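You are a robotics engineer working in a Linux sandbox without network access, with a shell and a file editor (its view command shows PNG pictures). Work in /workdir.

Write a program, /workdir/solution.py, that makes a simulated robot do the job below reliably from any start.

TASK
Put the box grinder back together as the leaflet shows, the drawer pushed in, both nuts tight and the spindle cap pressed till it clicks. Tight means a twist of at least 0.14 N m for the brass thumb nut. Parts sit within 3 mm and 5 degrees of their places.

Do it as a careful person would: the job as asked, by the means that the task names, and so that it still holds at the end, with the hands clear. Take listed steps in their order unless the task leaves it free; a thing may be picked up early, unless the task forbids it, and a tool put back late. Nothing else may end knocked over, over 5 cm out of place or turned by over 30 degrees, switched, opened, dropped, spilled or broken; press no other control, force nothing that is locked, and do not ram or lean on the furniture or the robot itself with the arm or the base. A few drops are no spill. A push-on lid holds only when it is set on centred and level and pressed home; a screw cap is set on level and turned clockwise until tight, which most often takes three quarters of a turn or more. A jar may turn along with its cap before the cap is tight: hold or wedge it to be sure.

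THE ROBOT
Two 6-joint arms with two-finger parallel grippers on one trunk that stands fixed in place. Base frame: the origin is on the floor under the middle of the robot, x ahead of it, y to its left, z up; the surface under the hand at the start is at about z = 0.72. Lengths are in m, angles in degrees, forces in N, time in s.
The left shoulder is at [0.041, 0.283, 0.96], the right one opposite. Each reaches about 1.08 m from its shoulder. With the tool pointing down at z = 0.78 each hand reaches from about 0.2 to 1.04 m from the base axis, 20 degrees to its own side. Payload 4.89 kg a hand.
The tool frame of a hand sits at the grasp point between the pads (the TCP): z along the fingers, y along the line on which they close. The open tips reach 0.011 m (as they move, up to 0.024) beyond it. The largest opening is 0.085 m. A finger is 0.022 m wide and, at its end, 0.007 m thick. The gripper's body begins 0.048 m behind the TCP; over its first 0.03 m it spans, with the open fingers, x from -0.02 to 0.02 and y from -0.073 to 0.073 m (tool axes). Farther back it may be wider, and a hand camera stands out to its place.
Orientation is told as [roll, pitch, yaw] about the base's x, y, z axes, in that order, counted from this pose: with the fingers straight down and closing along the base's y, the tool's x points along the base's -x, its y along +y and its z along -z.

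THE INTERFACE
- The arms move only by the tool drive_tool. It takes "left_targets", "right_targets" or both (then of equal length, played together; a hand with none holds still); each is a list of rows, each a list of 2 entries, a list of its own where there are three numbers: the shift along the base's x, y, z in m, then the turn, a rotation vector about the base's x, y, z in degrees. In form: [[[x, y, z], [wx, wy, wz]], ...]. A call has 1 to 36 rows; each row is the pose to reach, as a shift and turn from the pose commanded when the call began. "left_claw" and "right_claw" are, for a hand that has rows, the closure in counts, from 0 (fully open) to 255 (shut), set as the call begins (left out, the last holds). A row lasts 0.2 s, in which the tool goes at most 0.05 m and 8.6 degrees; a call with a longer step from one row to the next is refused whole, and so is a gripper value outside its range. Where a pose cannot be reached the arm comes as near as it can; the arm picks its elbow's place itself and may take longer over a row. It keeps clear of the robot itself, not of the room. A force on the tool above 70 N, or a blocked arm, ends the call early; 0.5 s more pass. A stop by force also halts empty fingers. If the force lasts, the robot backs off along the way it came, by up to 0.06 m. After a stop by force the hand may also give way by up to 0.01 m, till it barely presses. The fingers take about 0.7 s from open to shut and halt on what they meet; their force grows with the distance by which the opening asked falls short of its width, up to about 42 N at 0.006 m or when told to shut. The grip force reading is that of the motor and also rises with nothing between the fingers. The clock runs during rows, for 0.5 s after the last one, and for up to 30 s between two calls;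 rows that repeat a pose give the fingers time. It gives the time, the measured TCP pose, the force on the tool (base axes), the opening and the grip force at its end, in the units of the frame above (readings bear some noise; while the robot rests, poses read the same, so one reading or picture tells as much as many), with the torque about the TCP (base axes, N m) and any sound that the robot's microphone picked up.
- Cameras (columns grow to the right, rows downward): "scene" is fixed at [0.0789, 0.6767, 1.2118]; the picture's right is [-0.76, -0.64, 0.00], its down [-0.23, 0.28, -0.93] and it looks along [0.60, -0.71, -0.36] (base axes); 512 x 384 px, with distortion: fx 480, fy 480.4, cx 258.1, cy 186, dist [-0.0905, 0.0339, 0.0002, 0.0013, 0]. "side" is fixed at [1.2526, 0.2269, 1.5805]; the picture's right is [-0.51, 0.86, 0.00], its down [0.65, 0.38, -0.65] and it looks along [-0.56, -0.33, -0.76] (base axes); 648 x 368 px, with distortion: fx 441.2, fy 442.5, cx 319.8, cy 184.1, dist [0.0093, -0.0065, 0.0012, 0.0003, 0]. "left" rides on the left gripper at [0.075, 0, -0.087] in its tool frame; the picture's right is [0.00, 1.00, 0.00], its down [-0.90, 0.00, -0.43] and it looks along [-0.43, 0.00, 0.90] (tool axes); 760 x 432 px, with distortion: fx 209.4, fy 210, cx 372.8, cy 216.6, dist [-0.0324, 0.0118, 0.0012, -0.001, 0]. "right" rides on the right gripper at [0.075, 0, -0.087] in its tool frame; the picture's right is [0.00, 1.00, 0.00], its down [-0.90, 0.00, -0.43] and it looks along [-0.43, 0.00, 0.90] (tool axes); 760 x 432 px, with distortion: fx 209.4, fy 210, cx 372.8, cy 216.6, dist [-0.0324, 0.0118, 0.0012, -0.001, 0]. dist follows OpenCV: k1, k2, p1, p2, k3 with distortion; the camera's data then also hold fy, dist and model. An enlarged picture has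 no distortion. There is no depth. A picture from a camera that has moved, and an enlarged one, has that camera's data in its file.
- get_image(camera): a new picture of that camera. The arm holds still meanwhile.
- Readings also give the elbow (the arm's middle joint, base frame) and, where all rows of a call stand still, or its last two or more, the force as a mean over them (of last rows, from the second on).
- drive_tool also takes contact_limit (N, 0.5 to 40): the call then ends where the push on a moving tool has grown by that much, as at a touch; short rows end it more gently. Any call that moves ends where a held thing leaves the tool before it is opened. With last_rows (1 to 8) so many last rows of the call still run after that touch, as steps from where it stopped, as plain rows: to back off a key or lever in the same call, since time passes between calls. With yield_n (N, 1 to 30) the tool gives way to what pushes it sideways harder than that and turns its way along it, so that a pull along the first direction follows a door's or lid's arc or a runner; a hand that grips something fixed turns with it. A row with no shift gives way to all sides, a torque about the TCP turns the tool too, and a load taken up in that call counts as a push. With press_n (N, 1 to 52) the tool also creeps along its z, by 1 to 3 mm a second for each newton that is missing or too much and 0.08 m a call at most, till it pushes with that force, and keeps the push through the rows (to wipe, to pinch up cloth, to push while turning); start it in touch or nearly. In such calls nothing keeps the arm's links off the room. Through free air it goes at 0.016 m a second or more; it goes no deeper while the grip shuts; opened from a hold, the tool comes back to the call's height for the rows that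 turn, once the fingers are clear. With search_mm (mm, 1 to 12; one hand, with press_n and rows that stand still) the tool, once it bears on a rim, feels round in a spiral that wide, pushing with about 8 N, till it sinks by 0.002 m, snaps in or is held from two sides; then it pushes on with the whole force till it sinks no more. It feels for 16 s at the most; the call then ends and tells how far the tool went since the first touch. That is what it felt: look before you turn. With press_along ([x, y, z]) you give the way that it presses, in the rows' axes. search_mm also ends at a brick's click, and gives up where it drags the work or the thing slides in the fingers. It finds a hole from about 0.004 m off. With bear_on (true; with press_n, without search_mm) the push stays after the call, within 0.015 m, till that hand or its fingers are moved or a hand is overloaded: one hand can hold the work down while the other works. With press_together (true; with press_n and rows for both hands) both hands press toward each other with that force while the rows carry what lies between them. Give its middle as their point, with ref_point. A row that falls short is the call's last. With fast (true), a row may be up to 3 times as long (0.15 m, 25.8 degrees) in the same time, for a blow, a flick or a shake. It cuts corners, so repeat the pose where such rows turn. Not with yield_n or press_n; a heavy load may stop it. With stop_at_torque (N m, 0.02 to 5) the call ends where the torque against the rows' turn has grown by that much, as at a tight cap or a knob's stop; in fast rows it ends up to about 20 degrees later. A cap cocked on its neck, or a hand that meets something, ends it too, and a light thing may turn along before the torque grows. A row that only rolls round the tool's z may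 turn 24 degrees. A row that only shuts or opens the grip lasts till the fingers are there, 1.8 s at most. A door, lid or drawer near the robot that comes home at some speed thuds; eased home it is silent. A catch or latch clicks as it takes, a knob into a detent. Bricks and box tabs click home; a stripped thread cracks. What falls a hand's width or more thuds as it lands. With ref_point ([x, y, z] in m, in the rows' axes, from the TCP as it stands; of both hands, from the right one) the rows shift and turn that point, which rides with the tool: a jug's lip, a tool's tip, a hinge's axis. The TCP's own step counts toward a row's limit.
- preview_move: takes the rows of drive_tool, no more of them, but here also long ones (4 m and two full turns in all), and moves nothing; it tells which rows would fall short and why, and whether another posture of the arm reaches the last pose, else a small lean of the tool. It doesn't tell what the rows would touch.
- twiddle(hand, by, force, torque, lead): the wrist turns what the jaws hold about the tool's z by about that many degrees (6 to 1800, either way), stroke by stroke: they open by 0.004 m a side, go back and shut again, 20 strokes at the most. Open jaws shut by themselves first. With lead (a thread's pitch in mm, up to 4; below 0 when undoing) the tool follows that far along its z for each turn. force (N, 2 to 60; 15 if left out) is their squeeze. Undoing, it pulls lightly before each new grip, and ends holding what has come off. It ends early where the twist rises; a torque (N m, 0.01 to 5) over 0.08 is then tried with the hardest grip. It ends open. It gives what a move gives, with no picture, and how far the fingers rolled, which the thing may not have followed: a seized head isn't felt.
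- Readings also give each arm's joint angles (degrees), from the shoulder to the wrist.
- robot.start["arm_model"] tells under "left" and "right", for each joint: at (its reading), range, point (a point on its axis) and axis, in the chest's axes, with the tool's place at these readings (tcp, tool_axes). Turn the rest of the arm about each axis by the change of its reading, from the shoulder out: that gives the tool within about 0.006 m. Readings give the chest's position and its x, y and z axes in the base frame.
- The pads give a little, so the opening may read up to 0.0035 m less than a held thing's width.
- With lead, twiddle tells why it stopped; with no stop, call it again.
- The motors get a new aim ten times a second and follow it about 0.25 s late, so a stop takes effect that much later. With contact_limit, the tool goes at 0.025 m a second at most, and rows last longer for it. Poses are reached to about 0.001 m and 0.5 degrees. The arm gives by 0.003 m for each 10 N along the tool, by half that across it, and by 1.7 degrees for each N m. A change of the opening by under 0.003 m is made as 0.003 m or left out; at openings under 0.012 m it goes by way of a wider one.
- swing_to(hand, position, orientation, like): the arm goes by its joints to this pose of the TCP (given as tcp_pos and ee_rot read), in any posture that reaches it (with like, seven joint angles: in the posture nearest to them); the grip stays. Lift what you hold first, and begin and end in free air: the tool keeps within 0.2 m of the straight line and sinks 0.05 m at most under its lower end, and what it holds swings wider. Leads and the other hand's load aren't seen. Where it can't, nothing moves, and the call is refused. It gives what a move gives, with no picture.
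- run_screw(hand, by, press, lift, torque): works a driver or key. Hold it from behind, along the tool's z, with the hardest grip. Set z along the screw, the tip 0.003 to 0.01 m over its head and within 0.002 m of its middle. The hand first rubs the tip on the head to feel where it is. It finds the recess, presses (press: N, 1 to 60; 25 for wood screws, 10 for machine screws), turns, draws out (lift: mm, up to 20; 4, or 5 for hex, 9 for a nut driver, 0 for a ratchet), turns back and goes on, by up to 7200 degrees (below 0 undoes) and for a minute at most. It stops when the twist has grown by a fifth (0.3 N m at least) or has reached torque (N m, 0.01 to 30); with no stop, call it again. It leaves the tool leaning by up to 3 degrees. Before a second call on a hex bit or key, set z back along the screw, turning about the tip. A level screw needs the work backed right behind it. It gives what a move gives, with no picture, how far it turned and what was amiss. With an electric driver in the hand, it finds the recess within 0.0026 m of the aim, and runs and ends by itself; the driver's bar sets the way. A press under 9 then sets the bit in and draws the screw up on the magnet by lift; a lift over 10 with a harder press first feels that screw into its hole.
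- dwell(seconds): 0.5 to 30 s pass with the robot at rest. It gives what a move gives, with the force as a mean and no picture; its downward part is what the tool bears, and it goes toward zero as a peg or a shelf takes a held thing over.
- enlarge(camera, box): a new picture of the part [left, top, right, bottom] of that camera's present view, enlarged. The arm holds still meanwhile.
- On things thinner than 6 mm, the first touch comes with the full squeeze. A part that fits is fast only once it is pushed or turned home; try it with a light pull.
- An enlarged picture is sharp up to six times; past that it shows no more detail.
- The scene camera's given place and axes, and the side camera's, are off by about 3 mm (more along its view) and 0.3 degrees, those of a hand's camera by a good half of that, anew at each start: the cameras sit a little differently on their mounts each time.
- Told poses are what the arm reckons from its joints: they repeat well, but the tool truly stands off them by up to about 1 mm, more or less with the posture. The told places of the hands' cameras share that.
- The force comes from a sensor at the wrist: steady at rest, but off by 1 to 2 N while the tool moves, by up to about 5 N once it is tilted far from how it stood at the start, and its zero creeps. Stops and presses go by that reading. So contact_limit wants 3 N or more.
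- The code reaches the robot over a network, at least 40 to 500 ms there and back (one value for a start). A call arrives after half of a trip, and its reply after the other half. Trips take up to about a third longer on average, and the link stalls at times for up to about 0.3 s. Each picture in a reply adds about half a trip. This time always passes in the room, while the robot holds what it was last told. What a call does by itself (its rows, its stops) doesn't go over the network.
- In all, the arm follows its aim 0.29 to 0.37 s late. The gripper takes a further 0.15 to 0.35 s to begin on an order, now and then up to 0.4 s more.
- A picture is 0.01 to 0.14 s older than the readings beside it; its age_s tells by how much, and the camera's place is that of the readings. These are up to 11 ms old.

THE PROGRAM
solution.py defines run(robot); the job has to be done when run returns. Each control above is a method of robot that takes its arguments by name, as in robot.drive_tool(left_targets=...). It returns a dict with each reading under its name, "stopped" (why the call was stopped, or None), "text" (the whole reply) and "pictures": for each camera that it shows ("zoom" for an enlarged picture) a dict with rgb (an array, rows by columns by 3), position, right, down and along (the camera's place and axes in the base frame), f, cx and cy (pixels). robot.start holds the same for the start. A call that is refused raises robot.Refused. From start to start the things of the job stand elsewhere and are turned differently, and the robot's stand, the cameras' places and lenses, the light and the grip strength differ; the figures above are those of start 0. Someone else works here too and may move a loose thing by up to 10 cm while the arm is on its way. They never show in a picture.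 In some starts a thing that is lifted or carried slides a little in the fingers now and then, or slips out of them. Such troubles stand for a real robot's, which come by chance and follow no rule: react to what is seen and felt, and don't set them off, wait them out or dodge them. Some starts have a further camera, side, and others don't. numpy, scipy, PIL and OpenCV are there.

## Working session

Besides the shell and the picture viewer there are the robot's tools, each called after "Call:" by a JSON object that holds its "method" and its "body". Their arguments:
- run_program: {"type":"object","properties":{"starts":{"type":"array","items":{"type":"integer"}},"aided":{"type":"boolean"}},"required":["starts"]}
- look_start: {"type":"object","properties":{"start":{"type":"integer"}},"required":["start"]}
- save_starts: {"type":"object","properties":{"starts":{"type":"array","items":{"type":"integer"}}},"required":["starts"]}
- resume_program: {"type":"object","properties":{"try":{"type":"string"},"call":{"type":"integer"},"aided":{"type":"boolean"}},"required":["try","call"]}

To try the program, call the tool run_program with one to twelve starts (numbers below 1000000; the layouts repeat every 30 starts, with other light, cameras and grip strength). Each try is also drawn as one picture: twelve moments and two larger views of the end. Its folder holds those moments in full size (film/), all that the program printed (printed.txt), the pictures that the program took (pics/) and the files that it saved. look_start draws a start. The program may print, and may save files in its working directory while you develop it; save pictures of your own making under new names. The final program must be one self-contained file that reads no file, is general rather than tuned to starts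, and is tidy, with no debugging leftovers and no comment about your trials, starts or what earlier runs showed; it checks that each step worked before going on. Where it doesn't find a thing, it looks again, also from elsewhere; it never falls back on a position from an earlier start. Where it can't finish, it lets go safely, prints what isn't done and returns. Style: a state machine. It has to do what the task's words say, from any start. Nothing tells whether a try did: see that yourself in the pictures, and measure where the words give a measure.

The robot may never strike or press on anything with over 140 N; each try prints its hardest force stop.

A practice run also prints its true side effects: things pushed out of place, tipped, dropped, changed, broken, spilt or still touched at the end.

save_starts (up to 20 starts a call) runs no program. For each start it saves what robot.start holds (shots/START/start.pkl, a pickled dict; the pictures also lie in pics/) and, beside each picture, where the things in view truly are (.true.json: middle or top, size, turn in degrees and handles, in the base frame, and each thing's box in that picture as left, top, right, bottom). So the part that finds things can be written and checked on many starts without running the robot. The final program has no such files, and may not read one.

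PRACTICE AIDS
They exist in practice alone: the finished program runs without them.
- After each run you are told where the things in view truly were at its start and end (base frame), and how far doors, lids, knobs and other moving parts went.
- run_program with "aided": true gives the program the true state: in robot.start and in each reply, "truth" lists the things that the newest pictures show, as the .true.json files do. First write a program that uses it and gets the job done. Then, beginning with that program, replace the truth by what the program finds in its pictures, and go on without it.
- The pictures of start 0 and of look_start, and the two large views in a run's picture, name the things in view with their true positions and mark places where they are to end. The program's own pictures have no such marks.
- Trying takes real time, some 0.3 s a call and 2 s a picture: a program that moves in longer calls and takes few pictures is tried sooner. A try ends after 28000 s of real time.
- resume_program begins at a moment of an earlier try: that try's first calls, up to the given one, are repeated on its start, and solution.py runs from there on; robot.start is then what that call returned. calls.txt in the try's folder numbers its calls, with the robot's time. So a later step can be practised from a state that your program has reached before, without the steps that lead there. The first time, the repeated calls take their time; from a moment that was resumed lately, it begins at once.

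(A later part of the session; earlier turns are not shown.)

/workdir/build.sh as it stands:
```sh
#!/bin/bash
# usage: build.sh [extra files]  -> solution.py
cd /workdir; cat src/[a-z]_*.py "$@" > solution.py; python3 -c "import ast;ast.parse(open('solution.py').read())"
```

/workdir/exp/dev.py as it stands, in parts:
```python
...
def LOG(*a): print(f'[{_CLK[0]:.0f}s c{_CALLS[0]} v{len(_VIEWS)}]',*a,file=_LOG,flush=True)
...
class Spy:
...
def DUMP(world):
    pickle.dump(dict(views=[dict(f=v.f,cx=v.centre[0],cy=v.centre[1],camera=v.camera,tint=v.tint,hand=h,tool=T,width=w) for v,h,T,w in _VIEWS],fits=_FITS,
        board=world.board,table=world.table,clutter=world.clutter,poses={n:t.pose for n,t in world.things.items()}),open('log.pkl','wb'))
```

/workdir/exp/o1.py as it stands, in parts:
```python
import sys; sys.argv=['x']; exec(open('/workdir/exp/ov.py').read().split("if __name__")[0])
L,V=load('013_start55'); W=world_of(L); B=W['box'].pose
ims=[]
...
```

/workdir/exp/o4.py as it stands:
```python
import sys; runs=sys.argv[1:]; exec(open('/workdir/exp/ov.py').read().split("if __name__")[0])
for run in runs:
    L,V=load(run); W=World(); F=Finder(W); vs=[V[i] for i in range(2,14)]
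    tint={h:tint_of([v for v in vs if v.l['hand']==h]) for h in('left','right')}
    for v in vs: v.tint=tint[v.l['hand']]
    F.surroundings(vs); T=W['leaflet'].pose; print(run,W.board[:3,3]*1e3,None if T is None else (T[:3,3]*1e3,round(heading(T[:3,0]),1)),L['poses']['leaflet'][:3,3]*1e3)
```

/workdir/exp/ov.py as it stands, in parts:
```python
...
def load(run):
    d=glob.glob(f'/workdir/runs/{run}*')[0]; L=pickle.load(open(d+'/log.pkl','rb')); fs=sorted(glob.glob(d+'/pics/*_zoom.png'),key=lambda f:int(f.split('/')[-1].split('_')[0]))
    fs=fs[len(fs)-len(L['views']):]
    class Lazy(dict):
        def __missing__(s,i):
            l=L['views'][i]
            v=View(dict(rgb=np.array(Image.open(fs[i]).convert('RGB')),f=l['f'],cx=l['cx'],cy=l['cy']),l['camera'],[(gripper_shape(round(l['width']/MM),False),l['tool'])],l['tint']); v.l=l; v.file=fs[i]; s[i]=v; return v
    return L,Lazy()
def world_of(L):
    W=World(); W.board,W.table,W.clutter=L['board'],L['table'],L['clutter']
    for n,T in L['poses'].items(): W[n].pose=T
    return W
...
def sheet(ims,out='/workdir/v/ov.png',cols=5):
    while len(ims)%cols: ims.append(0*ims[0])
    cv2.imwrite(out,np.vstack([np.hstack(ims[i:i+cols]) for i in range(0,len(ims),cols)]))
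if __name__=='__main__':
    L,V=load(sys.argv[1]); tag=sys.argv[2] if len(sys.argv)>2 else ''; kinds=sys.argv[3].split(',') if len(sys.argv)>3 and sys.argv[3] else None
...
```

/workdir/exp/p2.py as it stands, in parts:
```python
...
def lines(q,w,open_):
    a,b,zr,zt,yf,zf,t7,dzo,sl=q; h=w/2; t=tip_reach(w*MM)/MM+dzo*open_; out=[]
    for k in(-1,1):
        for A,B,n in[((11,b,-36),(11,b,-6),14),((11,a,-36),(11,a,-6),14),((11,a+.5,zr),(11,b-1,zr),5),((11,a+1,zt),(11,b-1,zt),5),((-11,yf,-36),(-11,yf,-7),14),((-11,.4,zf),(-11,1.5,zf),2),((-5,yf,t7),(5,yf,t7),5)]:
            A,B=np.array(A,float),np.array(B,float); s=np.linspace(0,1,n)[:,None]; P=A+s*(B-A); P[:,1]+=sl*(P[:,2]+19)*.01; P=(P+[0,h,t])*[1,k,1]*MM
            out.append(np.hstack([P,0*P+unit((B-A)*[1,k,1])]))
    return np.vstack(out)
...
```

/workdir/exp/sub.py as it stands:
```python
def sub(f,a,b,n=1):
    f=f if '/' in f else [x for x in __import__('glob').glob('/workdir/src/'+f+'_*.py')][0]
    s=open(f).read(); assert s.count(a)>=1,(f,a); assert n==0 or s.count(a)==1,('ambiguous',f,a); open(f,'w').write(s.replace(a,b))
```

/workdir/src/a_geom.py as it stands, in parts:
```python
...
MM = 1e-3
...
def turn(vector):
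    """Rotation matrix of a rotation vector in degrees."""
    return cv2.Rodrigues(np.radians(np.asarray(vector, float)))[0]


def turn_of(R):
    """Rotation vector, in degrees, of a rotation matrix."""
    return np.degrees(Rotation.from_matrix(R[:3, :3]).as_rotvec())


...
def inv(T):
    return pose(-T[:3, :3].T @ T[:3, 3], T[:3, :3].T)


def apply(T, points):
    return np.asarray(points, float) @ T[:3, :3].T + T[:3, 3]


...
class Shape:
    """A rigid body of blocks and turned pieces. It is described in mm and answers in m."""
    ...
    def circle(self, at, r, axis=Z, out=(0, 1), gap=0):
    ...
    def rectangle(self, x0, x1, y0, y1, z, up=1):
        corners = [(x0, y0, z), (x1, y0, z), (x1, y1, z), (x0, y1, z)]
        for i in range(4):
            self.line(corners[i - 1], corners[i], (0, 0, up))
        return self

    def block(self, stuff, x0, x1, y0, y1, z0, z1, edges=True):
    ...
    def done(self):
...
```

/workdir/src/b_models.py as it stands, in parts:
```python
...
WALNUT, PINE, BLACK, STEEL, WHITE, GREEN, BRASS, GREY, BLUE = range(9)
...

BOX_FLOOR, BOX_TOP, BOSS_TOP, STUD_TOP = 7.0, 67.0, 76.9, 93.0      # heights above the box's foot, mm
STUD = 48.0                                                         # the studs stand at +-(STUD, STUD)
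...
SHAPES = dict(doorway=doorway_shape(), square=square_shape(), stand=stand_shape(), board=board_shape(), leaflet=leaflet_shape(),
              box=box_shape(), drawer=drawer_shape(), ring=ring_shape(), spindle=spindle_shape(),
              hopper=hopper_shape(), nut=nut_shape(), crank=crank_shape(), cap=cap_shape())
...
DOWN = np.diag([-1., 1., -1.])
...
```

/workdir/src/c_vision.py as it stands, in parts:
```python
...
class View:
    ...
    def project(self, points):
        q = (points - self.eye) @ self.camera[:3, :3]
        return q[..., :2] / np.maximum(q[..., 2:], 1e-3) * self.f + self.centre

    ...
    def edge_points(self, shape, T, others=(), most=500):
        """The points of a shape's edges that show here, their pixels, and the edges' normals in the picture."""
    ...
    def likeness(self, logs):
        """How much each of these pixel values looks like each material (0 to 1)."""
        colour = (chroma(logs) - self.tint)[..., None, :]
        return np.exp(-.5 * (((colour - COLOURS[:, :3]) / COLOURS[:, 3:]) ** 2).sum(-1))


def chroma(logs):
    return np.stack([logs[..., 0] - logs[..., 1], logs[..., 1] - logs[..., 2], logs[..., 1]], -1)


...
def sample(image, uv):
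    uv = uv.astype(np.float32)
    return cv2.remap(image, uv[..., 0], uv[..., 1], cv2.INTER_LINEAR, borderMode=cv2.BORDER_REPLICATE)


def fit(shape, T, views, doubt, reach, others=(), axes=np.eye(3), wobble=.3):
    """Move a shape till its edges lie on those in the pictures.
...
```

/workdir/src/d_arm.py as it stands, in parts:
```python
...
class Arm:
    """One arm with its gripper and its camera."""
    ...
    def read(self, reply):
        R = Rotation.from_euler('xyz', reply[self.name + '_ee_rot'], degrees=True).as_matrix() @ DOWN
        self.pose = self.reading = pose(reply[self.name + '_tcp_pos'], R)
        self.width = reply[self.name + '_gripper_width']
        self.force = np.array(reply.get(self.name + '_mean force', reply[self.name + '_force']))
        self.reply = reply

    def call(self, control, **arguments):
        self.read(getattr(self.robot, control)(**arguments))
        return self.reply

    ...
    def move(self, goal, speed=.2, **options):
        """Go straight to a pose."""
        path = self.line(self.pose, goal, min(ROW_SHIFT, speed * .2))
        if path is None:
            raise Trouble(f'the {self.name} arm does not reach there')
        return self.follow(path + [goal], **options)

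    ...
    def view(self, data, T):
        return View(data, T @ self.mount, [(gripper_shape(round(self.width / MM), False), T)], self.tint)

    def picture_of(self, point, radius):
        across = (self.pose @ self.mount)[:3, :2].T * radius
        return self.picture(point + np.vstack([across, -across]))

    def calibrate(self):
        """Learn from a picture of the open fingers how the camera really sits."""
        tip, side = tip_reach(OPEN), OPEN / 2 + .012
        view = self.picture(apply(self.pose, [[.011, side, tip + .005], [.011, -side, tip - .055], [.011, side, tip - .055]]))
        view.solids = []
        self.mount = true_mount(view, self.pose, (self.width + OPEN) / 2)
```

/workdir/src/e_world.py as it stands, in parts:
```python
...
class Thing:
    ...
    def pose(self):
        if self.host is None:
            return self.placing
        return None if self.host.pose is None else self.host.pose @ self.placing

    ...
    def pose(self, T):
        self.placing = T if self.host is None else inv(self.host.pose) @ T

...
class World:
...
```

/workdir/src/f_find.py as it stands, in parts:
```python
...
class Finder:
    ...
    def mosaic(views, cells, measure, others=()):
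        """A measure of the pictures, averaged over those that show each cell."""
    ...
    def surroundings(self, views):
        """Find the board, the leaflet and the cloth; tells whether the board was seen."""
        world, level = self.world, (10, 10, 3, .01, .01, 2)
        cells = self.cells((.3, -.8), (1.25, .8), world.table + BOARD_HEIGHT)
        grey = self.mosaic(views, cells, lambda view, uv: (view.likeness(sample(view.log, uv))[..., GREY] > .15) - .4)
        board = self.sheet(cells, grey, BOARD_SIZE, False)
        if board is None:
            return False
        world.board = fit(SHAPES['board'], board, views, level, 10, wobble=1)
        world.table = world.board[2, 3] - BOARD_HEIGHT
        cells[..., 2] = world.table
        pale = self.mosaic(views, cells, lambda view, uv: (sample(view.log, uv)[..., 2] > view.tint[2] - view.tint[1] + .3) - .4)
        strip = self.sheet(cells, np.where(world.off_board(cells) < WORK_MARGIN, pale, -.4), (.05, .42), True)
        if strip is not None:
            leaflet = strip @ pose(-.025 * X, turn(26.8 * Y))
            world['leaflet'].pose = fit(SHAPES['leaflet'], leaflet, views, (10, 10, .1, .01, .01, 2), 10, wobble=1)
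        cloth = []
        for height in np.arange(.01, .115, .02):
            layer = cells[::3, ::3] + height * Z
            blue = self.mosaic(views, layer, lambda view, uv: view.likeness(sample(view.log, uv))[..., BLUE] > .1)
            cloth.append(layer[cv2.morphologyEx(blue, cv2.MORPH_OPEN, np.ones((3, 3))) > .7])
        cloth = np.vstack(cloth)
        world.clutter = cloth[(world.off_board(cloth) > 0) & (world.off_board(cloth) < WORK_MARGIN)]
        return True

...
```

Call:
{"method": "run_program", "body": {"starts": [31,33]}}

```text
start 31: the program ran to its end; ended at 118 s after 59 calls; force stops 0; side effects: grinder drawer is still touched; picture: runs/015_start31/film.png
truly, at the start (base frame, m): grinder box middle [0.732, -0.114, 0.775], turned 172.0 degrees; grounds drawer middle [0.662, 0.035, 0.75], turned -11.0 degrees; burr ring middle [0.698, 0.229, 0.739], turned 70.0 degrees; burr spindle middle [0.908, -0.205, 0.772], turned 37.0 degrees; grinder hopper middle [0.883, 0.209, 0.751], turned -1.0 degrees; grinder crank middle [0.796, -0.339, 0.744], turned 147.0 degrees; brass thumb nut middle [0.757, -0.232, 0.736], turned 124.0 degrees; brass thumb nut middle [0.727, -0.292, 0.736], turned 176.0 degrees; spindle cap middle [0.877, -0.337, 0.737], turned 86.0 degrees; blue shorts middle [0.926, 0.433, 0.752], its own corners (two of the hem, then the upper outer ends) [[0.913, 0.387, 0.721], [1.039, 0.399, 0.721], [1.044, 0.507, 0.726], [0.913, 0.533, 0.723]], the middle of its top edge [1.003, 0.458, 0.721], 18% lying open; sandwich press switch middle [0.72, -0.759, 0.928], turned to -7.0 degrees (shut -7.0, open 7.0)
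truly, at the end (base frame, m): grinder box middle [0.732, -0.121, 0.775], turned 171.0 degrees; grounds drawer middle [0.516, 0.4, 1.027], turned -90.0 degrees; burr ring middle [0.698, 0.229, 0.739], turned 70.0 degrees; burr spindle middle [0.908, -0.205, 0.772], turned 37.0 degrees; grinder hopper middle [0.883, 0.209, 0.751], turned -1.0 degrees; grinder crank middle [0.796, -0.339, 0.744], turned 147.0 degrees; brass thumb nut middle [0.757, -0.232, 0.736], turned 124.0 degrees; brass thumb nut middle [0.727, -0.292, 0.736], turned 176.0 degrees; spindle cap middle [0.877, -0.338, 0.737], turned 86.0 degrees; sandwich press switch middle [0.72, -0.759, 0.928], turned to -7.0 degrees (shut -7.0, open 7.0)
truly, parts that move: sandwich press switch turns from -7 (shut) to 7 (open) degrees: -7 at the start, -7 to -7 on the way, -7 at the end; kitchen scale tare button slides from 0 (shut) to 2 (open) mm: -0 at the start, -0 to -0 on the way, -0 at the end
insert: the drawer does not go in
not done: drawer, ring, spindle, hopper, first nut, second nut, crank, cap

start 33: the program ran to its end; ended at 276 s after 119 calls; force stops 0; side effects: grinder drawer is still touched; picture: runs/015_start33/film.png
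truly, at the start (base frame, m): grinder box middle [0.689, -0.013, 0.775], turned 77.0 degrees; grounds drawer middle [0.606, -0.146, 0.749], turned -91.0 degrees; burr ring middle [0.611, 0.133, 0.737], turned 45.0 degrees; burr spindle middle [0.944, 0.024, 0.764], turned 5.0 degrees; grinder hopper middle [0.825, 0.275, 0.751], turned 0.0 degrees; grinder crank middle [0.906, -0.185, 0.744], turned -112.0 degrees; brass thumb nut middle [0.72, -0.337, 0.727], turned 77.0 degrees; brass thumb nut middle [0.807, -0.323, 0.727], turned -179.0 degrees; spindle cap middle [0.864, -0.271, 0.737], turned 142.0 degrees
truly, at the end (base frame, m): grinder box middle [0.686, 0.043, 0.775], turned 4.0 degrees; grounds drawer middle [0.707, -0.049, 0.763], turned 26.0 degrees; burr ring middle [0.611, 0.133, 0.737], turned 45.0 degrees; burr spindle middle [0.944, 0.024, 0.764], turned 5.0 degrees; grinder hopper middle [0.825, 0.275, 0.751], turned 0.0 degrees; grinder crank middle [0.906, -0.184, 0.744], turned -112.0 degrees; brass thumb nut middle [0.72, -0.337, 0.727], turned 77.0 degrees; brass thumb nut middle [0.807, -0.323, 0.727], turned -179.0 degrees; spindle cap middle [0.864, -0.271, 0.737], turned 142.0 degrees; grey work board middle [0.765, 0.03, 0.73], turned -90.0 degrees; leaflet middle [1.051, -0.35, 0.853], turned -91.0 degrees
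truly, parts that move: sandwich press switch turns from -7 (shut) to 7 (open) degrees: -7 at the start, -7 to -7 on the way, -7 at the end; kitchen scale tare button slides from 0 (shut) to 2 (open) mm: -0 at the start, -0 to -0 on the way, -0 at the end; sandwich press plate turns from 0 (shut) to 100 (open) degrees: -0 at the start, -0 to -0 on the way, -0 at the end
insert: the drawer does not go in
not done: drawer, ring, spindle, hopper, first nut, second nut, crank, cap
finish: the right arm finds no free way
```

```bash
cd /workdir && for s in 31 33; do echo == $s; grep -v "cand " runs/015_start$s/log.txt | sed -n '/## choose/,$p' | cut -c1-330; done; python3 - <<'EOF'
import sys; sys.argv=['x']; exec(open('/workdir/exp/ov.py').read().split("if __name__")[0])
L,V=load('015_start31'); ims=[]
for t,kind,T,ids,others in L['fits'][-4:]:
    v=V[ids[0]]; im=v.rgb[...,::-1].copy()
    for u in v.edge_points(SHAPES[kind],T,[(SHAPES[k],P) for k,P in others],2000)[1]: cv2.circle(im,tuple(np.round(u*8).astype(int)),7,(255,255,0),-1,cv2.LINE_AA,3)
    ims.append(cv2.resize(im,(760,432)))
sheet(ims,cols=2)
EOF
```

```text
== 31
[68s c33 v20] ## choose 
[78s c38 v22]   search drawer 0.83 (666.2 36.3 727.1 y-11.2 t9.2)
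[78s c38 v22] ## pick drawer
[78s c38 v22]   pick left 0 c0.0 lean 0 tilt 9 (666.2 36.3 727.1 y-11.2 t9.2)
[83s c40 v23]   refit drawer True 0.82 d[-0.18  0.33 -0.31] r[0.32 0.13 0.03]
[91s c45 v24]   grip drawer [0.81, 0.81] d[-0.66 -0.06 -0.18] r[ 0.03 -0.32  0.33] w70.7
[91s c45 v24] ## carry drawer
[91s c45 v24]   place seat (0.0 -56.7 8.2 y0.0 t0.0) c0.0
[99s c48 v25]   refit box True 0.94 d[-0.21 -0.13 -0.4 ] r[ 0.03 -0.13 -0.11]
[101s c49 v25] ## insert drawer
[101s c50 v26]   refit box False 0.0 d[0. 0. 0.] r[0. 0. 0.]
[101s c51 v27]   grip drawer [0.83, 0.83] d[ 0.19 -0.16 -0.11] r[0.13 0.17 0.08] w70.7
[103s c53 v28]   grip drawer [0.84, 0.83] d[ 0.02 -0.05 -0.07] r[ 0.06 -0.01  0.02] w70.7
[103s c53 v28] steer d[-0.44 -0.23  0.86] r[-0.21  0.4   0.01]
[104s c54 v28] steer d[ 0.07 -0.2  -0.39] r[ 0.09 -0.23  0.05]
[106s c55 v28] steer d[-0.03 -0.3   0.31] r[ 0.09 -0.23  0.05]
[109s c57 v28]     drive_tool {'contact_limit': 4} | left joints allow a turn about the tool's z of: [90.0, -250.0] / stopped in row 8 (left hand): the force on the tool changed by as much as was asked; the commanded pose now lies on the row's line, as far along as the tool got
[109s c57 v28] short drawer 58.02 d[ 8.01 57.46 -0.94] r[-0.2   0.52 -0.55] [ 0.   0.2 -0.5]
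[113s c58 v28]     drive_tool {'press_n': 8, 'search_mm': 3, 'press_along': [-0.14583841425040028, -0.9893084013516658, -0.0002096280995038728]} | left joints allow a turn about the tool's z of: [90.0, -250.0] / the left tool went since the first touch: [-0.0009, -0.0064, 0.0038] / stopped in row 2 (left hand): it sank and bears
[113s c58 v28] short drawer 51.01 d[ 7.95 50.39  4.26] r[ 1.65  0.05 -0.55] [0.5  6.33 1.18]
[113s c58 v28] !!  Trouble the drawer does not go in
[113s c58 v28] ## recover drawer
[113s c58 v28] ## give_up drawer
[113s c58 v28] ## finish drawer
[118s c59 v28] real 264
== 33
[213s c82 v44] ## choose 
[213s c82 v44] ## pick box
[213s c82 v44]   pick right 0 c0.0 lean 0 tilt 0 (690.5 -12.9 729.7 y77.5 t0.1)
[216s c84 v45]   refit box True 0.95 d[-0.3  -0.16  0.53] r[ 0.09 -0.03  0.04]
[223s c89 v46]   grip box [0.93, 0.93] d[-0.24 -0.11 -0.06] r[ 0.08 -0.18 -0.02] w56.0
[223s c89 v46] ## carry box
[223s c89 v46]   place rest (695.2 16.6 729.7 y17.5 t0.0) c1.5
[227s c90 v46] ## set_down box
[227s c91 v47]   grip box [0.92, 0.92] d[-0.05 -0.01 -0.07] r[-0.01 -0.07 -0.02] w56.0
[231s c93 v47]     drive_tool {'contact_limit': 3} | right joints allow a turn about the tool's z of: [120.0, -220.0] / stopped in row 7 (right hand): the force on the tool changed by as much as was asked; the commanded pose now lies on the row's line, as far along as the tool got
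[234s c96 v48]   refit box True 0.94 d[0.25 0.48 0.33] r[ 0.16  0.01 -0.02]
[234s c96 v48] ## choose box
[238s c100 v50]   search drawer 1.02 (613.5 -145.3 727.9 y-90.8 t11.2)
[238s c100 v50] ## pick drawer
[238s c100 v50]   pick right 0 c0.0 lean 0 tilt 11 (613.5 -145.3 727.9 y-90.8 t11.2)
[242s c102 v51]   refit drawer True 0.82 d[-0.02 -0.42  0.4 ] r[ 0.03 -0.26  0.06]
[249s c107 v52]   grip drawer [0.73, 0.72] d[-0.39 -0.02 -0.12] r[ 0.06 -0.81  0.03] w70.9
[249s c107 v52] ## carry drawer
[249s c107 v52]   place seat (0.0 -56.7 8.2 y0.0 t0.0) c0.0
[254s c109 v53]   refit box True 0.95 d[-0.76  0.24 -0.2 ] r[ 0.01  0.23 -0.  ]
[258s c110 v53] ## insert drawer
[258s c111 v54]   refit box False 0.0 d[0. 0. 0.] r[0. 0. 0.]
[258s c112 v55]   grip drawer [0.81, 0.8] d[ 0.37 -0.1  -0.02] r[0.1  0.31 0.14] w70.9
[259s c114 v56]   grip drawer [0.79, 0.79] d[ 0.05 -0.04 -0.02] r[0.06 0.04 0.02] w70.9
[259s c114 v56] steer d[ 0.08  0.38 -0.06] r[-0.   -0.37  0.18]
[261s c115 v56] steer d[-1.33 -0.5   0.05] r[0.   0.43 0.18]
[262s c116 v56] steer d[ 0.79  0.14 -0.04] r[-0.13 -0.14 -0.22]
[265s c118 v56]     drive_tool {'contact_limit': 4} | right joints allow a turn about the tool's z of: [260.0, -80.0] / stopped in row 7 (right hand): the force on the tool changed by as much as was asked; the commanded pose now lies on the row's line, as far along as the tool got
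[265s c118 v56] short drawer 60.28 d[ 17.96 -57.54  -0.12] r[-0.07 -0.01 -0.22] [ 0.2  0.1 -0.6]
[276s c119 v56]     drive_tool {'press_n': 8, 'search_mm': 3, 'press_along': [-0.2995093527027088, 0.9540853858723839, 0.003901808343809616]} | right joints allow a turn about the tool's z of: [270.0, -80.0] / the right tool went since the first touch: [-0.0191, 0.0462, 0.0024]
[276s c119 v56] short drawer 10.51 d[ -4.19 -12.34   2.17] r[-2.87  0.26  8.25] [ 1.48 -4.81  0.88]
[276s c119 v56] !!  Trouble the drawer does not go in
[276s c119 v56] ## recover drawer
[276s c119 v56] ## give_up drawer
[276s c119 v56] ## finish drawer
[276s c119 v56] !!  Trouble the right arm finds no free way
[276s c119 v56] real 589
```

View /workdir/v/ov.png

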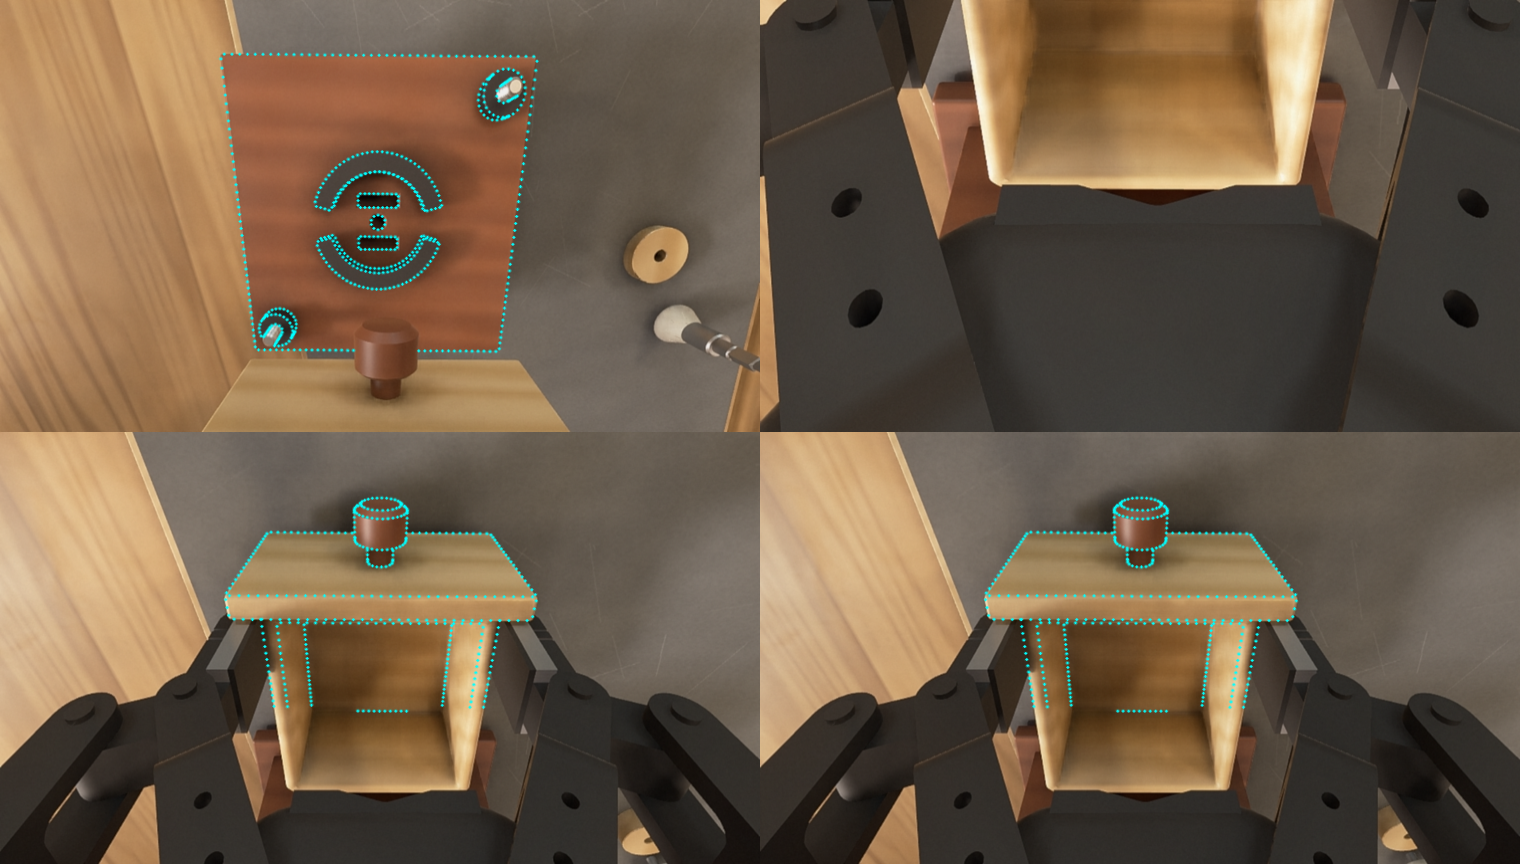

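```bash
cd /workdir && sed -n '1,/## choose/p' runs/015_start33/log.txt | cut -c1-130 | tail -32; python3 - <<'EOF'
import sys; sys.argv=['x']; exec(open('/workdir/exp/ov.py').read().split("if __name__")[0])
L,V=load('013_start55'); W=world_of(L); B=W['box'].pose@pose(R=turn(180*Z)); v=V[19]
B=fit(SHAPES['box'],B,[v],(1,1,1,.3,.3,1),2)
im=cv2.resize(v.rgb[...,::-1],None,fx=2,fy=2)
for u in v.edge_points(SHAPES['box'],B,(),4000)[1]: cv2.circle(im,tuple(np.round((u*2+.5)*8).astype(int)),7,(255,255,0),-1,cv2.LINE_AA,3)
s=Shape(2).block(WALNUT,0,1,0,1,0,1,edges=False).rectangle(-61.7,61.7,-61.7,61.7,10).rectangle(36.3,51.7,-51.7,0,10).rectangle(-51.7,-36.3,-51.7,0,10).done()
for u in v.project(apply(B,s.lines[:,:3])): cv2.circle(im,tuple(np.round((u*2+.5)*8).astype(int)),7,(0,0,255),-1,cv2.LINE_AA,3)
cv2.imwrite('v/ov.png',im[:,:1300])
EOF
cat > exp/t_step.py <<'EOF'
def run(robot):
    robot=Spy(robot); W=World(); arm=Arm(robot,'left'); arm.calibrate(); rng=np.random.default_rng(1)
    arm.move(pose((.7,.1,.9),DOWN))
    def cam():
        r=arm.pose.copy(); arm.picture_of(arm.pose[:3,3]-.1*Z,.03); return r,arm.pose.copy()
    for k in range(6):
        arm.move(pose(np.array([.7,.1,.9])+rng.normal(0,.02,3),DOWN)); r,c=cam()
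    cmd=np.zeros(3); c0=c
    for d in [(0,0,0)]*3+[(.3,0,0)]*4+[(-.3,0,0)]*4+[(0,1,0),(0,-1,0),(0,0,-10),(0,0,-10),(0,0,-10),(0,0,30),(20,0,0),(-20,0,0),(0,20,0),(0,-20,0)]:
        d=np.array(d)*MM; cmd+=d; arm.call('drive_tool',left_targets=[[d.tolist(),[0,0,0]]]*2); r,c=cam()
        LOG(d/MM,'read-cmd',((r-c0)[:3,3]-cmd)/MM,'cam-cmd',((c-c0)[:3,3]-cmd)/MM,'rot read',turn_of(r[:3,:3]@c0[:3,:3].T),'cam',turn_of(c[:3,:3]@c0[:3,:3].T))
EOF
./build.sh exp/dev.py exp/t_step.py
```

```text
[0s c0 v0] ## survey 
[14s c20 v14]   board (765.2 31.6 728.1 y0.0 t0.0) leaflet (1035.7 -363.3 719.1 y5.0 t26.8) 1291
[14s c20 v14]   cand box [0.78] (690.2 -13.4 729.7 y77.5 t0.4)
[14s c20 v14]   cand hopper [0.89] (825.5 274.3 728.3 y180.0 t0.3)
[14s c20 v14]   cand drawer [0.72, 0.1, 0.05, 0.03] (612.9 -145.7 728.1 y-91.0 t10.8)
[14s c20 v14]   cand ring [0.53, 0.45, 0.44, 0.37] (974.2 -364.4 739.0 y57.4 t89.2)
[14s c20 v14]   cand stand [0.94, 0.45] (841.6 -95.1 730.5 y-0.0 t1.9)
[14s c20 v14]   cand first nut [1.04, 0.99] (722.5 -335.7 719.5 y-0.1 t3.4)
[14s c20 v14]   cand second nut [0.99] (808.9 -322.9 719.1 y0.0 t1.5)
[14s c20 v14]   cand cap [1.0, 0.35, 0.3, -1.0] (865.9 -270.8 729.2 y-0.1 t2.0)
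[14s c20 v14]   cand crank [0.6, 0.55, 0.42, 0.4] (955.5 -312.5 742.1 y-91.5 t167.6)
[14s c20 v14]   cand spindle [0.68, 0.63, 0.57, 0.56] (959.8 -233.7 734.0 y-129.2 t98.5)
[14s c20 v14]   cand ring [1.0, 0.53, 0.45, 0.44, 0.39, 0.39, 0.37, -1.0] (614.7 132.4 726.8 y44.7 t19.3)
[53s c25 v16]   search ring 1.04 (614.8 132.6 727.0 y44.7 t19.3)
[53s c25 v16]   cand crank [0.6, 0.55, 0.42, 0.4, 0.3, 0.12, 0.09, -0.06] (955.5 -312.5 742.1 y-91.5 t167.6)
[88s c31 v18]   search crank 0.39 (963.7 -398.1 735.0 y93.7 t170.0)
[103s c36 v20]   search crank 0.44 (962.2 -421.1 719.0 y-89.4 t4.4)
[110s c40 v22]   search crank 0.38 (961.3 -235.0 726.6 y93.3 t83.1)
[116s c44 v24]   search crank 0.43 (956.7 -177.3 739.4 y-90.1 t86.9)
[116s c44 v24]   cand spindle [0.75, 0.68, 0.66, 0.65, 0.63, 0.57, 0.56, 0.42] (945.2 23.6 720.6 y-3.3 t0.5)
[140s c50 v26]   search spindle 1.02 (944.9 24.1 719.4 y6.2 t0.2)
[158s c69 v38]   cand crank [0.54, 0.46, 0.41, 0.39] (956.2 -315.1 726.6 y89.0 t76.6)
[158s c69 v38]   cand crank [0.89, 0.54, 0.46, 0.41, 0.39, 0.21, 0.18, 0.16] (921.2 -150.2 729.9 y-111.5 t0.8)
[200s c74 v40]   search crank 1.04 (921.1 -150.3 730.1 y-111.4 t0.3)
[207s c78 v42]   search box 1.05 (690.4 -12.8 729.6 y77.5 t0.2)
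[210s c80 v43]   doorway 59 0.74
[213s c82 v44]   doorway 88 0.01
[213s c82 v44] ## choose 
```

View /workdir/v/ov.png

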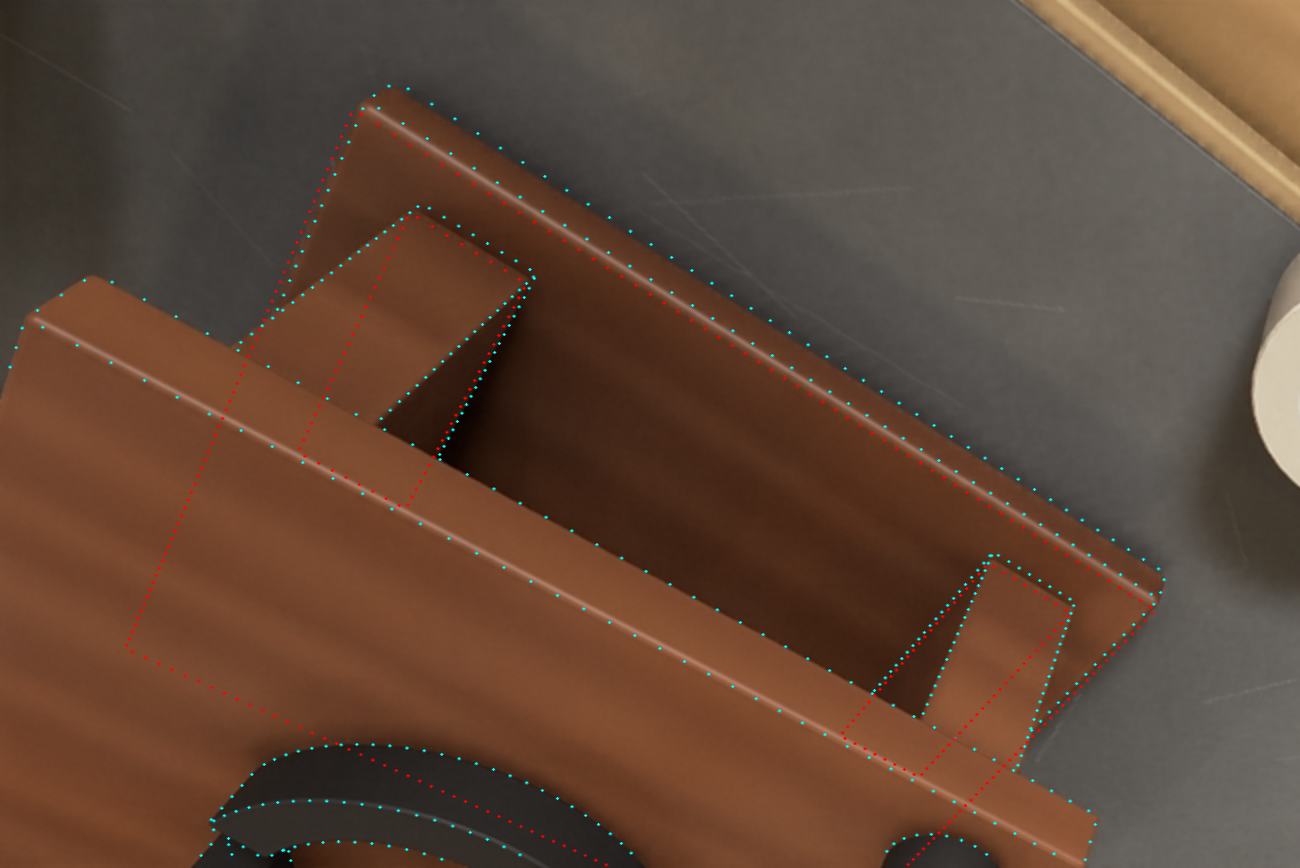

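Call:
{"method": "run_program", "body": {"starts": [33]}}

```text
start 33: the program ran to its end; ended at 37 s after 56 calls; force stops 0; side effects: none; picture: runs/016_start33/film.png
truly, at the start (base frame, m): grinder box middle [0.689, -0.013, 0.775], turned 77.0 degrees; grounds drawer middle [0.606, -0.146, 0.749], turned -91.0 degrees; burr ring middle [0.611, 0.133, 0.737], turned 45.0 degrees; burr spindle middle [0.944, 0.024, 0.764], turned 5.0 degrees; grinder hopper middle [0.825, 0.275, 0.751], turned 0.0 degrees; grinder crank middle [0.906, -0.185, 0.744], turned -112.0 degrees; brass thumb nut middle [0.72, -0.337, 0.727], turned 77.0 degrees; brass thumb nut middle [0.807, -0.323, 0.727], turned -179.0 degrees; spindle cap middle [0.864, -0.271, 0.737], turned 142.0 degrees
truly, at the end (base frame, m): grinder box middle [0.689, -0.013, 0.775], turned 77.0 degrees; grounds drawer middle [0.606, -0.146, 0.749], turned -91.0 degrees; burr ring middle [0.611, 0.133, 0.737], turned 45.0 degrees; burr spindle middle [0.944, 0.024, 0.764], turned 5.0 degrees; grinder hopper middle [0.825, 0.275, 0.751], turned 0.0 degrees; grinder crank middle [0.906, -0.185, 0.744], turned -112.0 degrees; brass thumb nut middle [0.72, -0.337, 0.727], turned 77.0 degrees; brass thumb nut middle [0.807, -0.323, 0.727], turned -179.0 degrees; spindle cap middle [0.864, -0.271, 0.737], turned 142.0 degrees; grey work board middle [0.765, 0.03, 0.73], turned -90.0 degrees; blue shorts middle [0.876, 0.483, 0.752], its own corners (two of the hem, then the upper outer ends) [[0.863, 0.437, 0.721], [0.989, 0.449, 0.721], [0.994, 0.557, 0.726], [0.863, 0.583, 0.723]], the middle of its top edge [0.953, 0.508, 0.721], 18% lying open
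```

```bash
cd /workdir && cut -d']' -f2- runs/016_start33/log.txt
```

```text
 [0. 0. 0.] read-cmd [ 0.08 -0.12  0.22] cam-cmd [-0.14 -0.02  0.13] rot read [-0.02  0.01  0.01] cam [-0.   -0.02 -0.01]
 [0. 0. 0.] read-cmd [ 0.08 -0.12  0.12] cam-cmd [-0.12 -0.03  0.13] rot read [-0.02  0.01  0.01] cam [-0.   -0.01 -0.  ]
 [0. 0. 0.] read-cmd [ 0.08 -0.12  0.12] cam-cmd [-0.11 -0.04  0.13] rot read [-0.02  0.01  0.01] cam [-0.01 -0.01 -0.  ]
 [0.3 0.  0. ] read-cmd [-0.22 -0.12  0.12] cam-cmd [-0.39 -0.05  0.13] rot read [-0.02  0.01  0.01] cam [-0.01 -0.01 -0.  ]
 [0.3 0.  0. ] read-cmd [-0.52 -0.12  0.12] cam-cmd [-0.67 -0.05  0.13] rot read [-0.02  0.01  0.01] cam [-0.01 -0.01 -0.  ]
 [0.3 0.  0. ] read-cmd [ 0.48 -0.12  0.02] cam-cmd [ 0.69 -0.24  0.11] rot read [-0.02  0.01  0.01] cam [-0.02  0.    0.01]
 [0.3 0.  0. ] read-cmd [ 0.28 -0.12  0.12] cam-cmd [ 0.3  -0.24  0.21] rot read [-0.02  0.01  0.01] cam [-0.02 -0.    0.01]
 [-0.3  0.   0. ] read-cmd [ 0.58 -0.12  0.12] cam-cmd [ 0.6  -0.23  0.2 ] rot read [-0.02  0.01  0.01] cam [-0.02 -0.    0.01]
 [-0.3  0.   0. ] read-cmd [ 0.88 -0.12  0.02] cam-cmd [ 0.9  -0.23  0.19] rot read [-0.02  0.01  0.01] cam [-0.02 -0.    0.01]
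 [-0.3  0.   0. ] read-cmd [-0.32 -0.12  0.12] cam-cmd [ 0.01 -0.24  0.31] rot read [-0.02  0.01  0.01] cam [-0.02 -0.02 -0.01]
 [-0.3  0.   0. ] read-cmd [-0.12 -0.12  0.12] cam-cmd [ 0.28 -0.23  0.19] rot read [-0.02  0.01  0.01] cam [-0.02 -0.01 -0.01]
 [0. 1. 0.] read-cmd [-0.12  0.38  0.22] cam-cmd [0.35 0.19 0.39] rot read [-0.02  0.01  0.01] cam [-0.02 -0.01  0.  ]
 [ 0. -1.  0.] read-cmd [-0.02 -0.32  0.12] cam-cmd [ 0.11 -0.04  0.25] rot read [-0.02  0.01  0.01] cam [-0.03  0.01  0.01]
 [  0.   0. -10.] read-cmd [ 0.08 -0.02  0.52] cam-cmd [-0.09 -0.02  0.83] rot read [-0.02  0.01  0.01] cam [-0.02  0.02  0.01]
 [  0.   0. -10.] read-cmd [ 0.18 -0.12  0.42] cam-cmd [ 0.02 -0.31  0.43] rot read [-0.02  0.01  0.01] cam [-0.    0.01 -0.  ]
 [  0.   0. -10.] read-cmd [ 0.08 -0.12  0.32] cam-cmd [ 0.08 -0.41  0.37] rot read [-0.02  0.01  0.01] cam [-0.02 -0.02 -0.  ]
 [ 0.  0. 30.] read-cmd [ 0.28 -0.42  0.42] cam-cmd [ 0.35 -0.28  0.94] rot read [-0.02  0.01  0.01] cam [-0.01 -0.01  0.02]
 [20.  0.  0.] read-cmd [-0.32  0.08  0.52] cam-cmd [-0.31 -0.1   0.48] rot read [-0.02  0.01  0.01] cam [-0.03  0.03  0.02]
 [-20.   0.   0.] read-cmd [0.38 0.08 0.72] cam-cmd [ 0.38 -0.01  0.85] rot read [-0.02 -0.09  0.01] cam [-0.03 -0.03  0.01]
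 [ 0. 20.  0.] read-cmd [ 0.48 -0.02  0.52] cam-cmd [0.34 0.18 0.42] rot read [-0.02  0.01  0.01] cam [-0.02  0.    0.  ]
 [  0. -20.   0.] read-cmd [-0.12  0.18  0.42] cam-cmd [0.14 0.22 0.43] rot read [-0.02  0.01  0.01] cam [ 0. -0.  0.]
```

```bash
cd /workdir && python3 - <<'EOF'
exec(open('/workdir/exp/sub.py').read())
sub('b','= 7.0, 67.0,','= 9.8, 67.0,')
sub('f','''        pale = self.mosaic(views, cells, lambda view, uv: (sample(view.log, uv)[..., 2] > view.tint[2] - view.tint[1] + .3) - .4)
''','''        pale = self.mosaic(views, cells, lambda view, uv: view.looks_pale(sample(view.log, uv)) - .4)
''')
sub('c','''

def chroma(logs):''','''
    def looks_pale(self, logs):
        return (self.likeness(logs)[..., WHITE] > .15) | (logs[..., 2] > self.tint[2] - self.tint[1] + .4)


def chroma(logs):''')
EOF
python3 exp/o4.py 014_start31 014_start33 013_start30 013_start35 013_start49 013_start55 012_start34
cat > exp/t_step.py <<'EOF'
def run(robot):
    robot=Spy(robot); W=World(); arm=Arm(robot,'left'); arm.calibrate(); rng=np.random.default_rng(1); out=[]
    arm.move(pose((.7,.05,.92),DOWN))
    def cam():
        r=arm.pose.copy(); v=arm.picture_of(np.array([.69,-.013,.8]),.08); return r,v.camera@inv(arm.mount)
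    cmd=np.zeros(3); rot=np.zeros(3)
    def go(d,w=(0,0,0),n=1,**o):
        nonlocal cmd,rot
        d=np.array(d,float)*MM; w=np.array(w,float); cmd=cmd+d; rot=rot+w
        arm.call('drive_tool',left_targets=[[(d*(k+1)/n).tolist(),(w*(k+1)/n).tolist()] for k in range(n)]+[[d.tolist(),w.tolist()]],**o); r,c=cam(); out.append((d,w,n,o,cmd,rot,r,c))
    go((0,0,0))
    for k in range(16): go((.2,0,0))
    for k in range(12): go((-.2,0,0))
    for k in range(16): go((0,rng.choice([-1,1])*rng.uniform(.3,3),0))
    for k in range(6): go((0,0,10*(-1)**k),n=8,contact_limit=4)
    for k in range(8): go((0,0,0),(0,0,.15))
    for k in range(8): go((rng.uniform(-1,1),rng.uniform(-1,1),5*(-1)**k),n=3)
    pickle.dump(out,open('steps.pkl','wb')); DUMP(W)
EOF
./build.sh exp/dev.py exp/t_step.py
```

```text
014_start31 [817.9  -33.13 729.73] (array([1000.26, -412.47,  720.73]), -0.8) [1038.58  733.24  720.73]
014_start33 [765.3   31.65 727.96] (array([ 951.88, -361.47,  718.96]), -0.0) [ 951.88 -361.47  718.96]
013_start30 [713.82  30.63 728.84] (array([ 897.85, -360.63,  719.84]), 0.1) [ 897.85 -360.63  719.84]
013_start35 [806.77  82.26 729.59] (array([1005.42, -306.08,  720.59]), -0.5) [1005.42 -306.08  720.59]
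013_start49 [764.79  31.31 728.67] (array([ 937.87, -362.12,  719.66]), -2.0) [ 939.5  -315.2   719.67]
013_start55 [819.14 -68.28 727.36] (array([1003.89, -455.41,  718.36]), -0.1) [1003.89 -455.41  718.36]
012_start34 [813.45 -70.09 729.3 ] (array([ 996.68, -469.23,  720.3 ]), 3.2) [ 996.68 -469.23  720.3 ]
```

Call:
{"method": "run_program", "body": {"starts": [33]}}

```text
start 33: the program ran to its end; ended at 100 s after 136 calls; force stops 0; side effects: none; picture: runs/017_start33/film.png
truly, at the start (base frame, m): grinder box middle [0.689, -0.013, 0.775], turned 77.0 degrees; grounds drawer middle [0.606, -0.146, 0.749], turned -91.0 degrees; burr ring middle [0.611, 0.133, 0.737], turned 45.0 degrees; burr spindle middle [0.944, 0.024, 0.764], turned 5.0 degrees; grinder hopper middle [0.825, 0.275, 0.751], turned 0.0 degrees; grinder crank middle [0.906, -0.185, 0.744], turned -112.0 degrees; brass thumb nut middle [0.72, -0.337, 0.727], turned 77.0 degrees; brass thumb nut middle [0.807, -0.323, 0.727], turned -179.0 degrees; spindle cap middle [0.864, -0.271, 0.737], turned 142.0 degrees
truly, at the end (base frame, m): grinder box middle [0.689, -0.013, 0.775], turned 77.0 degrees; grounds drawer middle [0.606, -0.146, 0.749], turned -91.0 degrees; burr ring middle [0.611, 0.133, 0.737], turned 45.0 degrees; burr spindle middle [0.944, 0.024, 0.764], turned 5.0 degrees; grinder hopper middle [0.825, 0.275, 0.751], turned 0.0 degrees; grinder crank middle [0.906, -0.185, 0.744], turned -112.0 degrees; brass thumb nut middle [0.72, -0.337, 0.727], turned 77.0 degrees; brass thumb nut middle [0.807, -0.323, 0.727], turned -179.0 degrees; spindle cap middle [0.864, -0.271, 0.737], turned 142.0 degrees; grey work board middle [0.765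, 0.03, 0.73], turned -90.0 degrees
```

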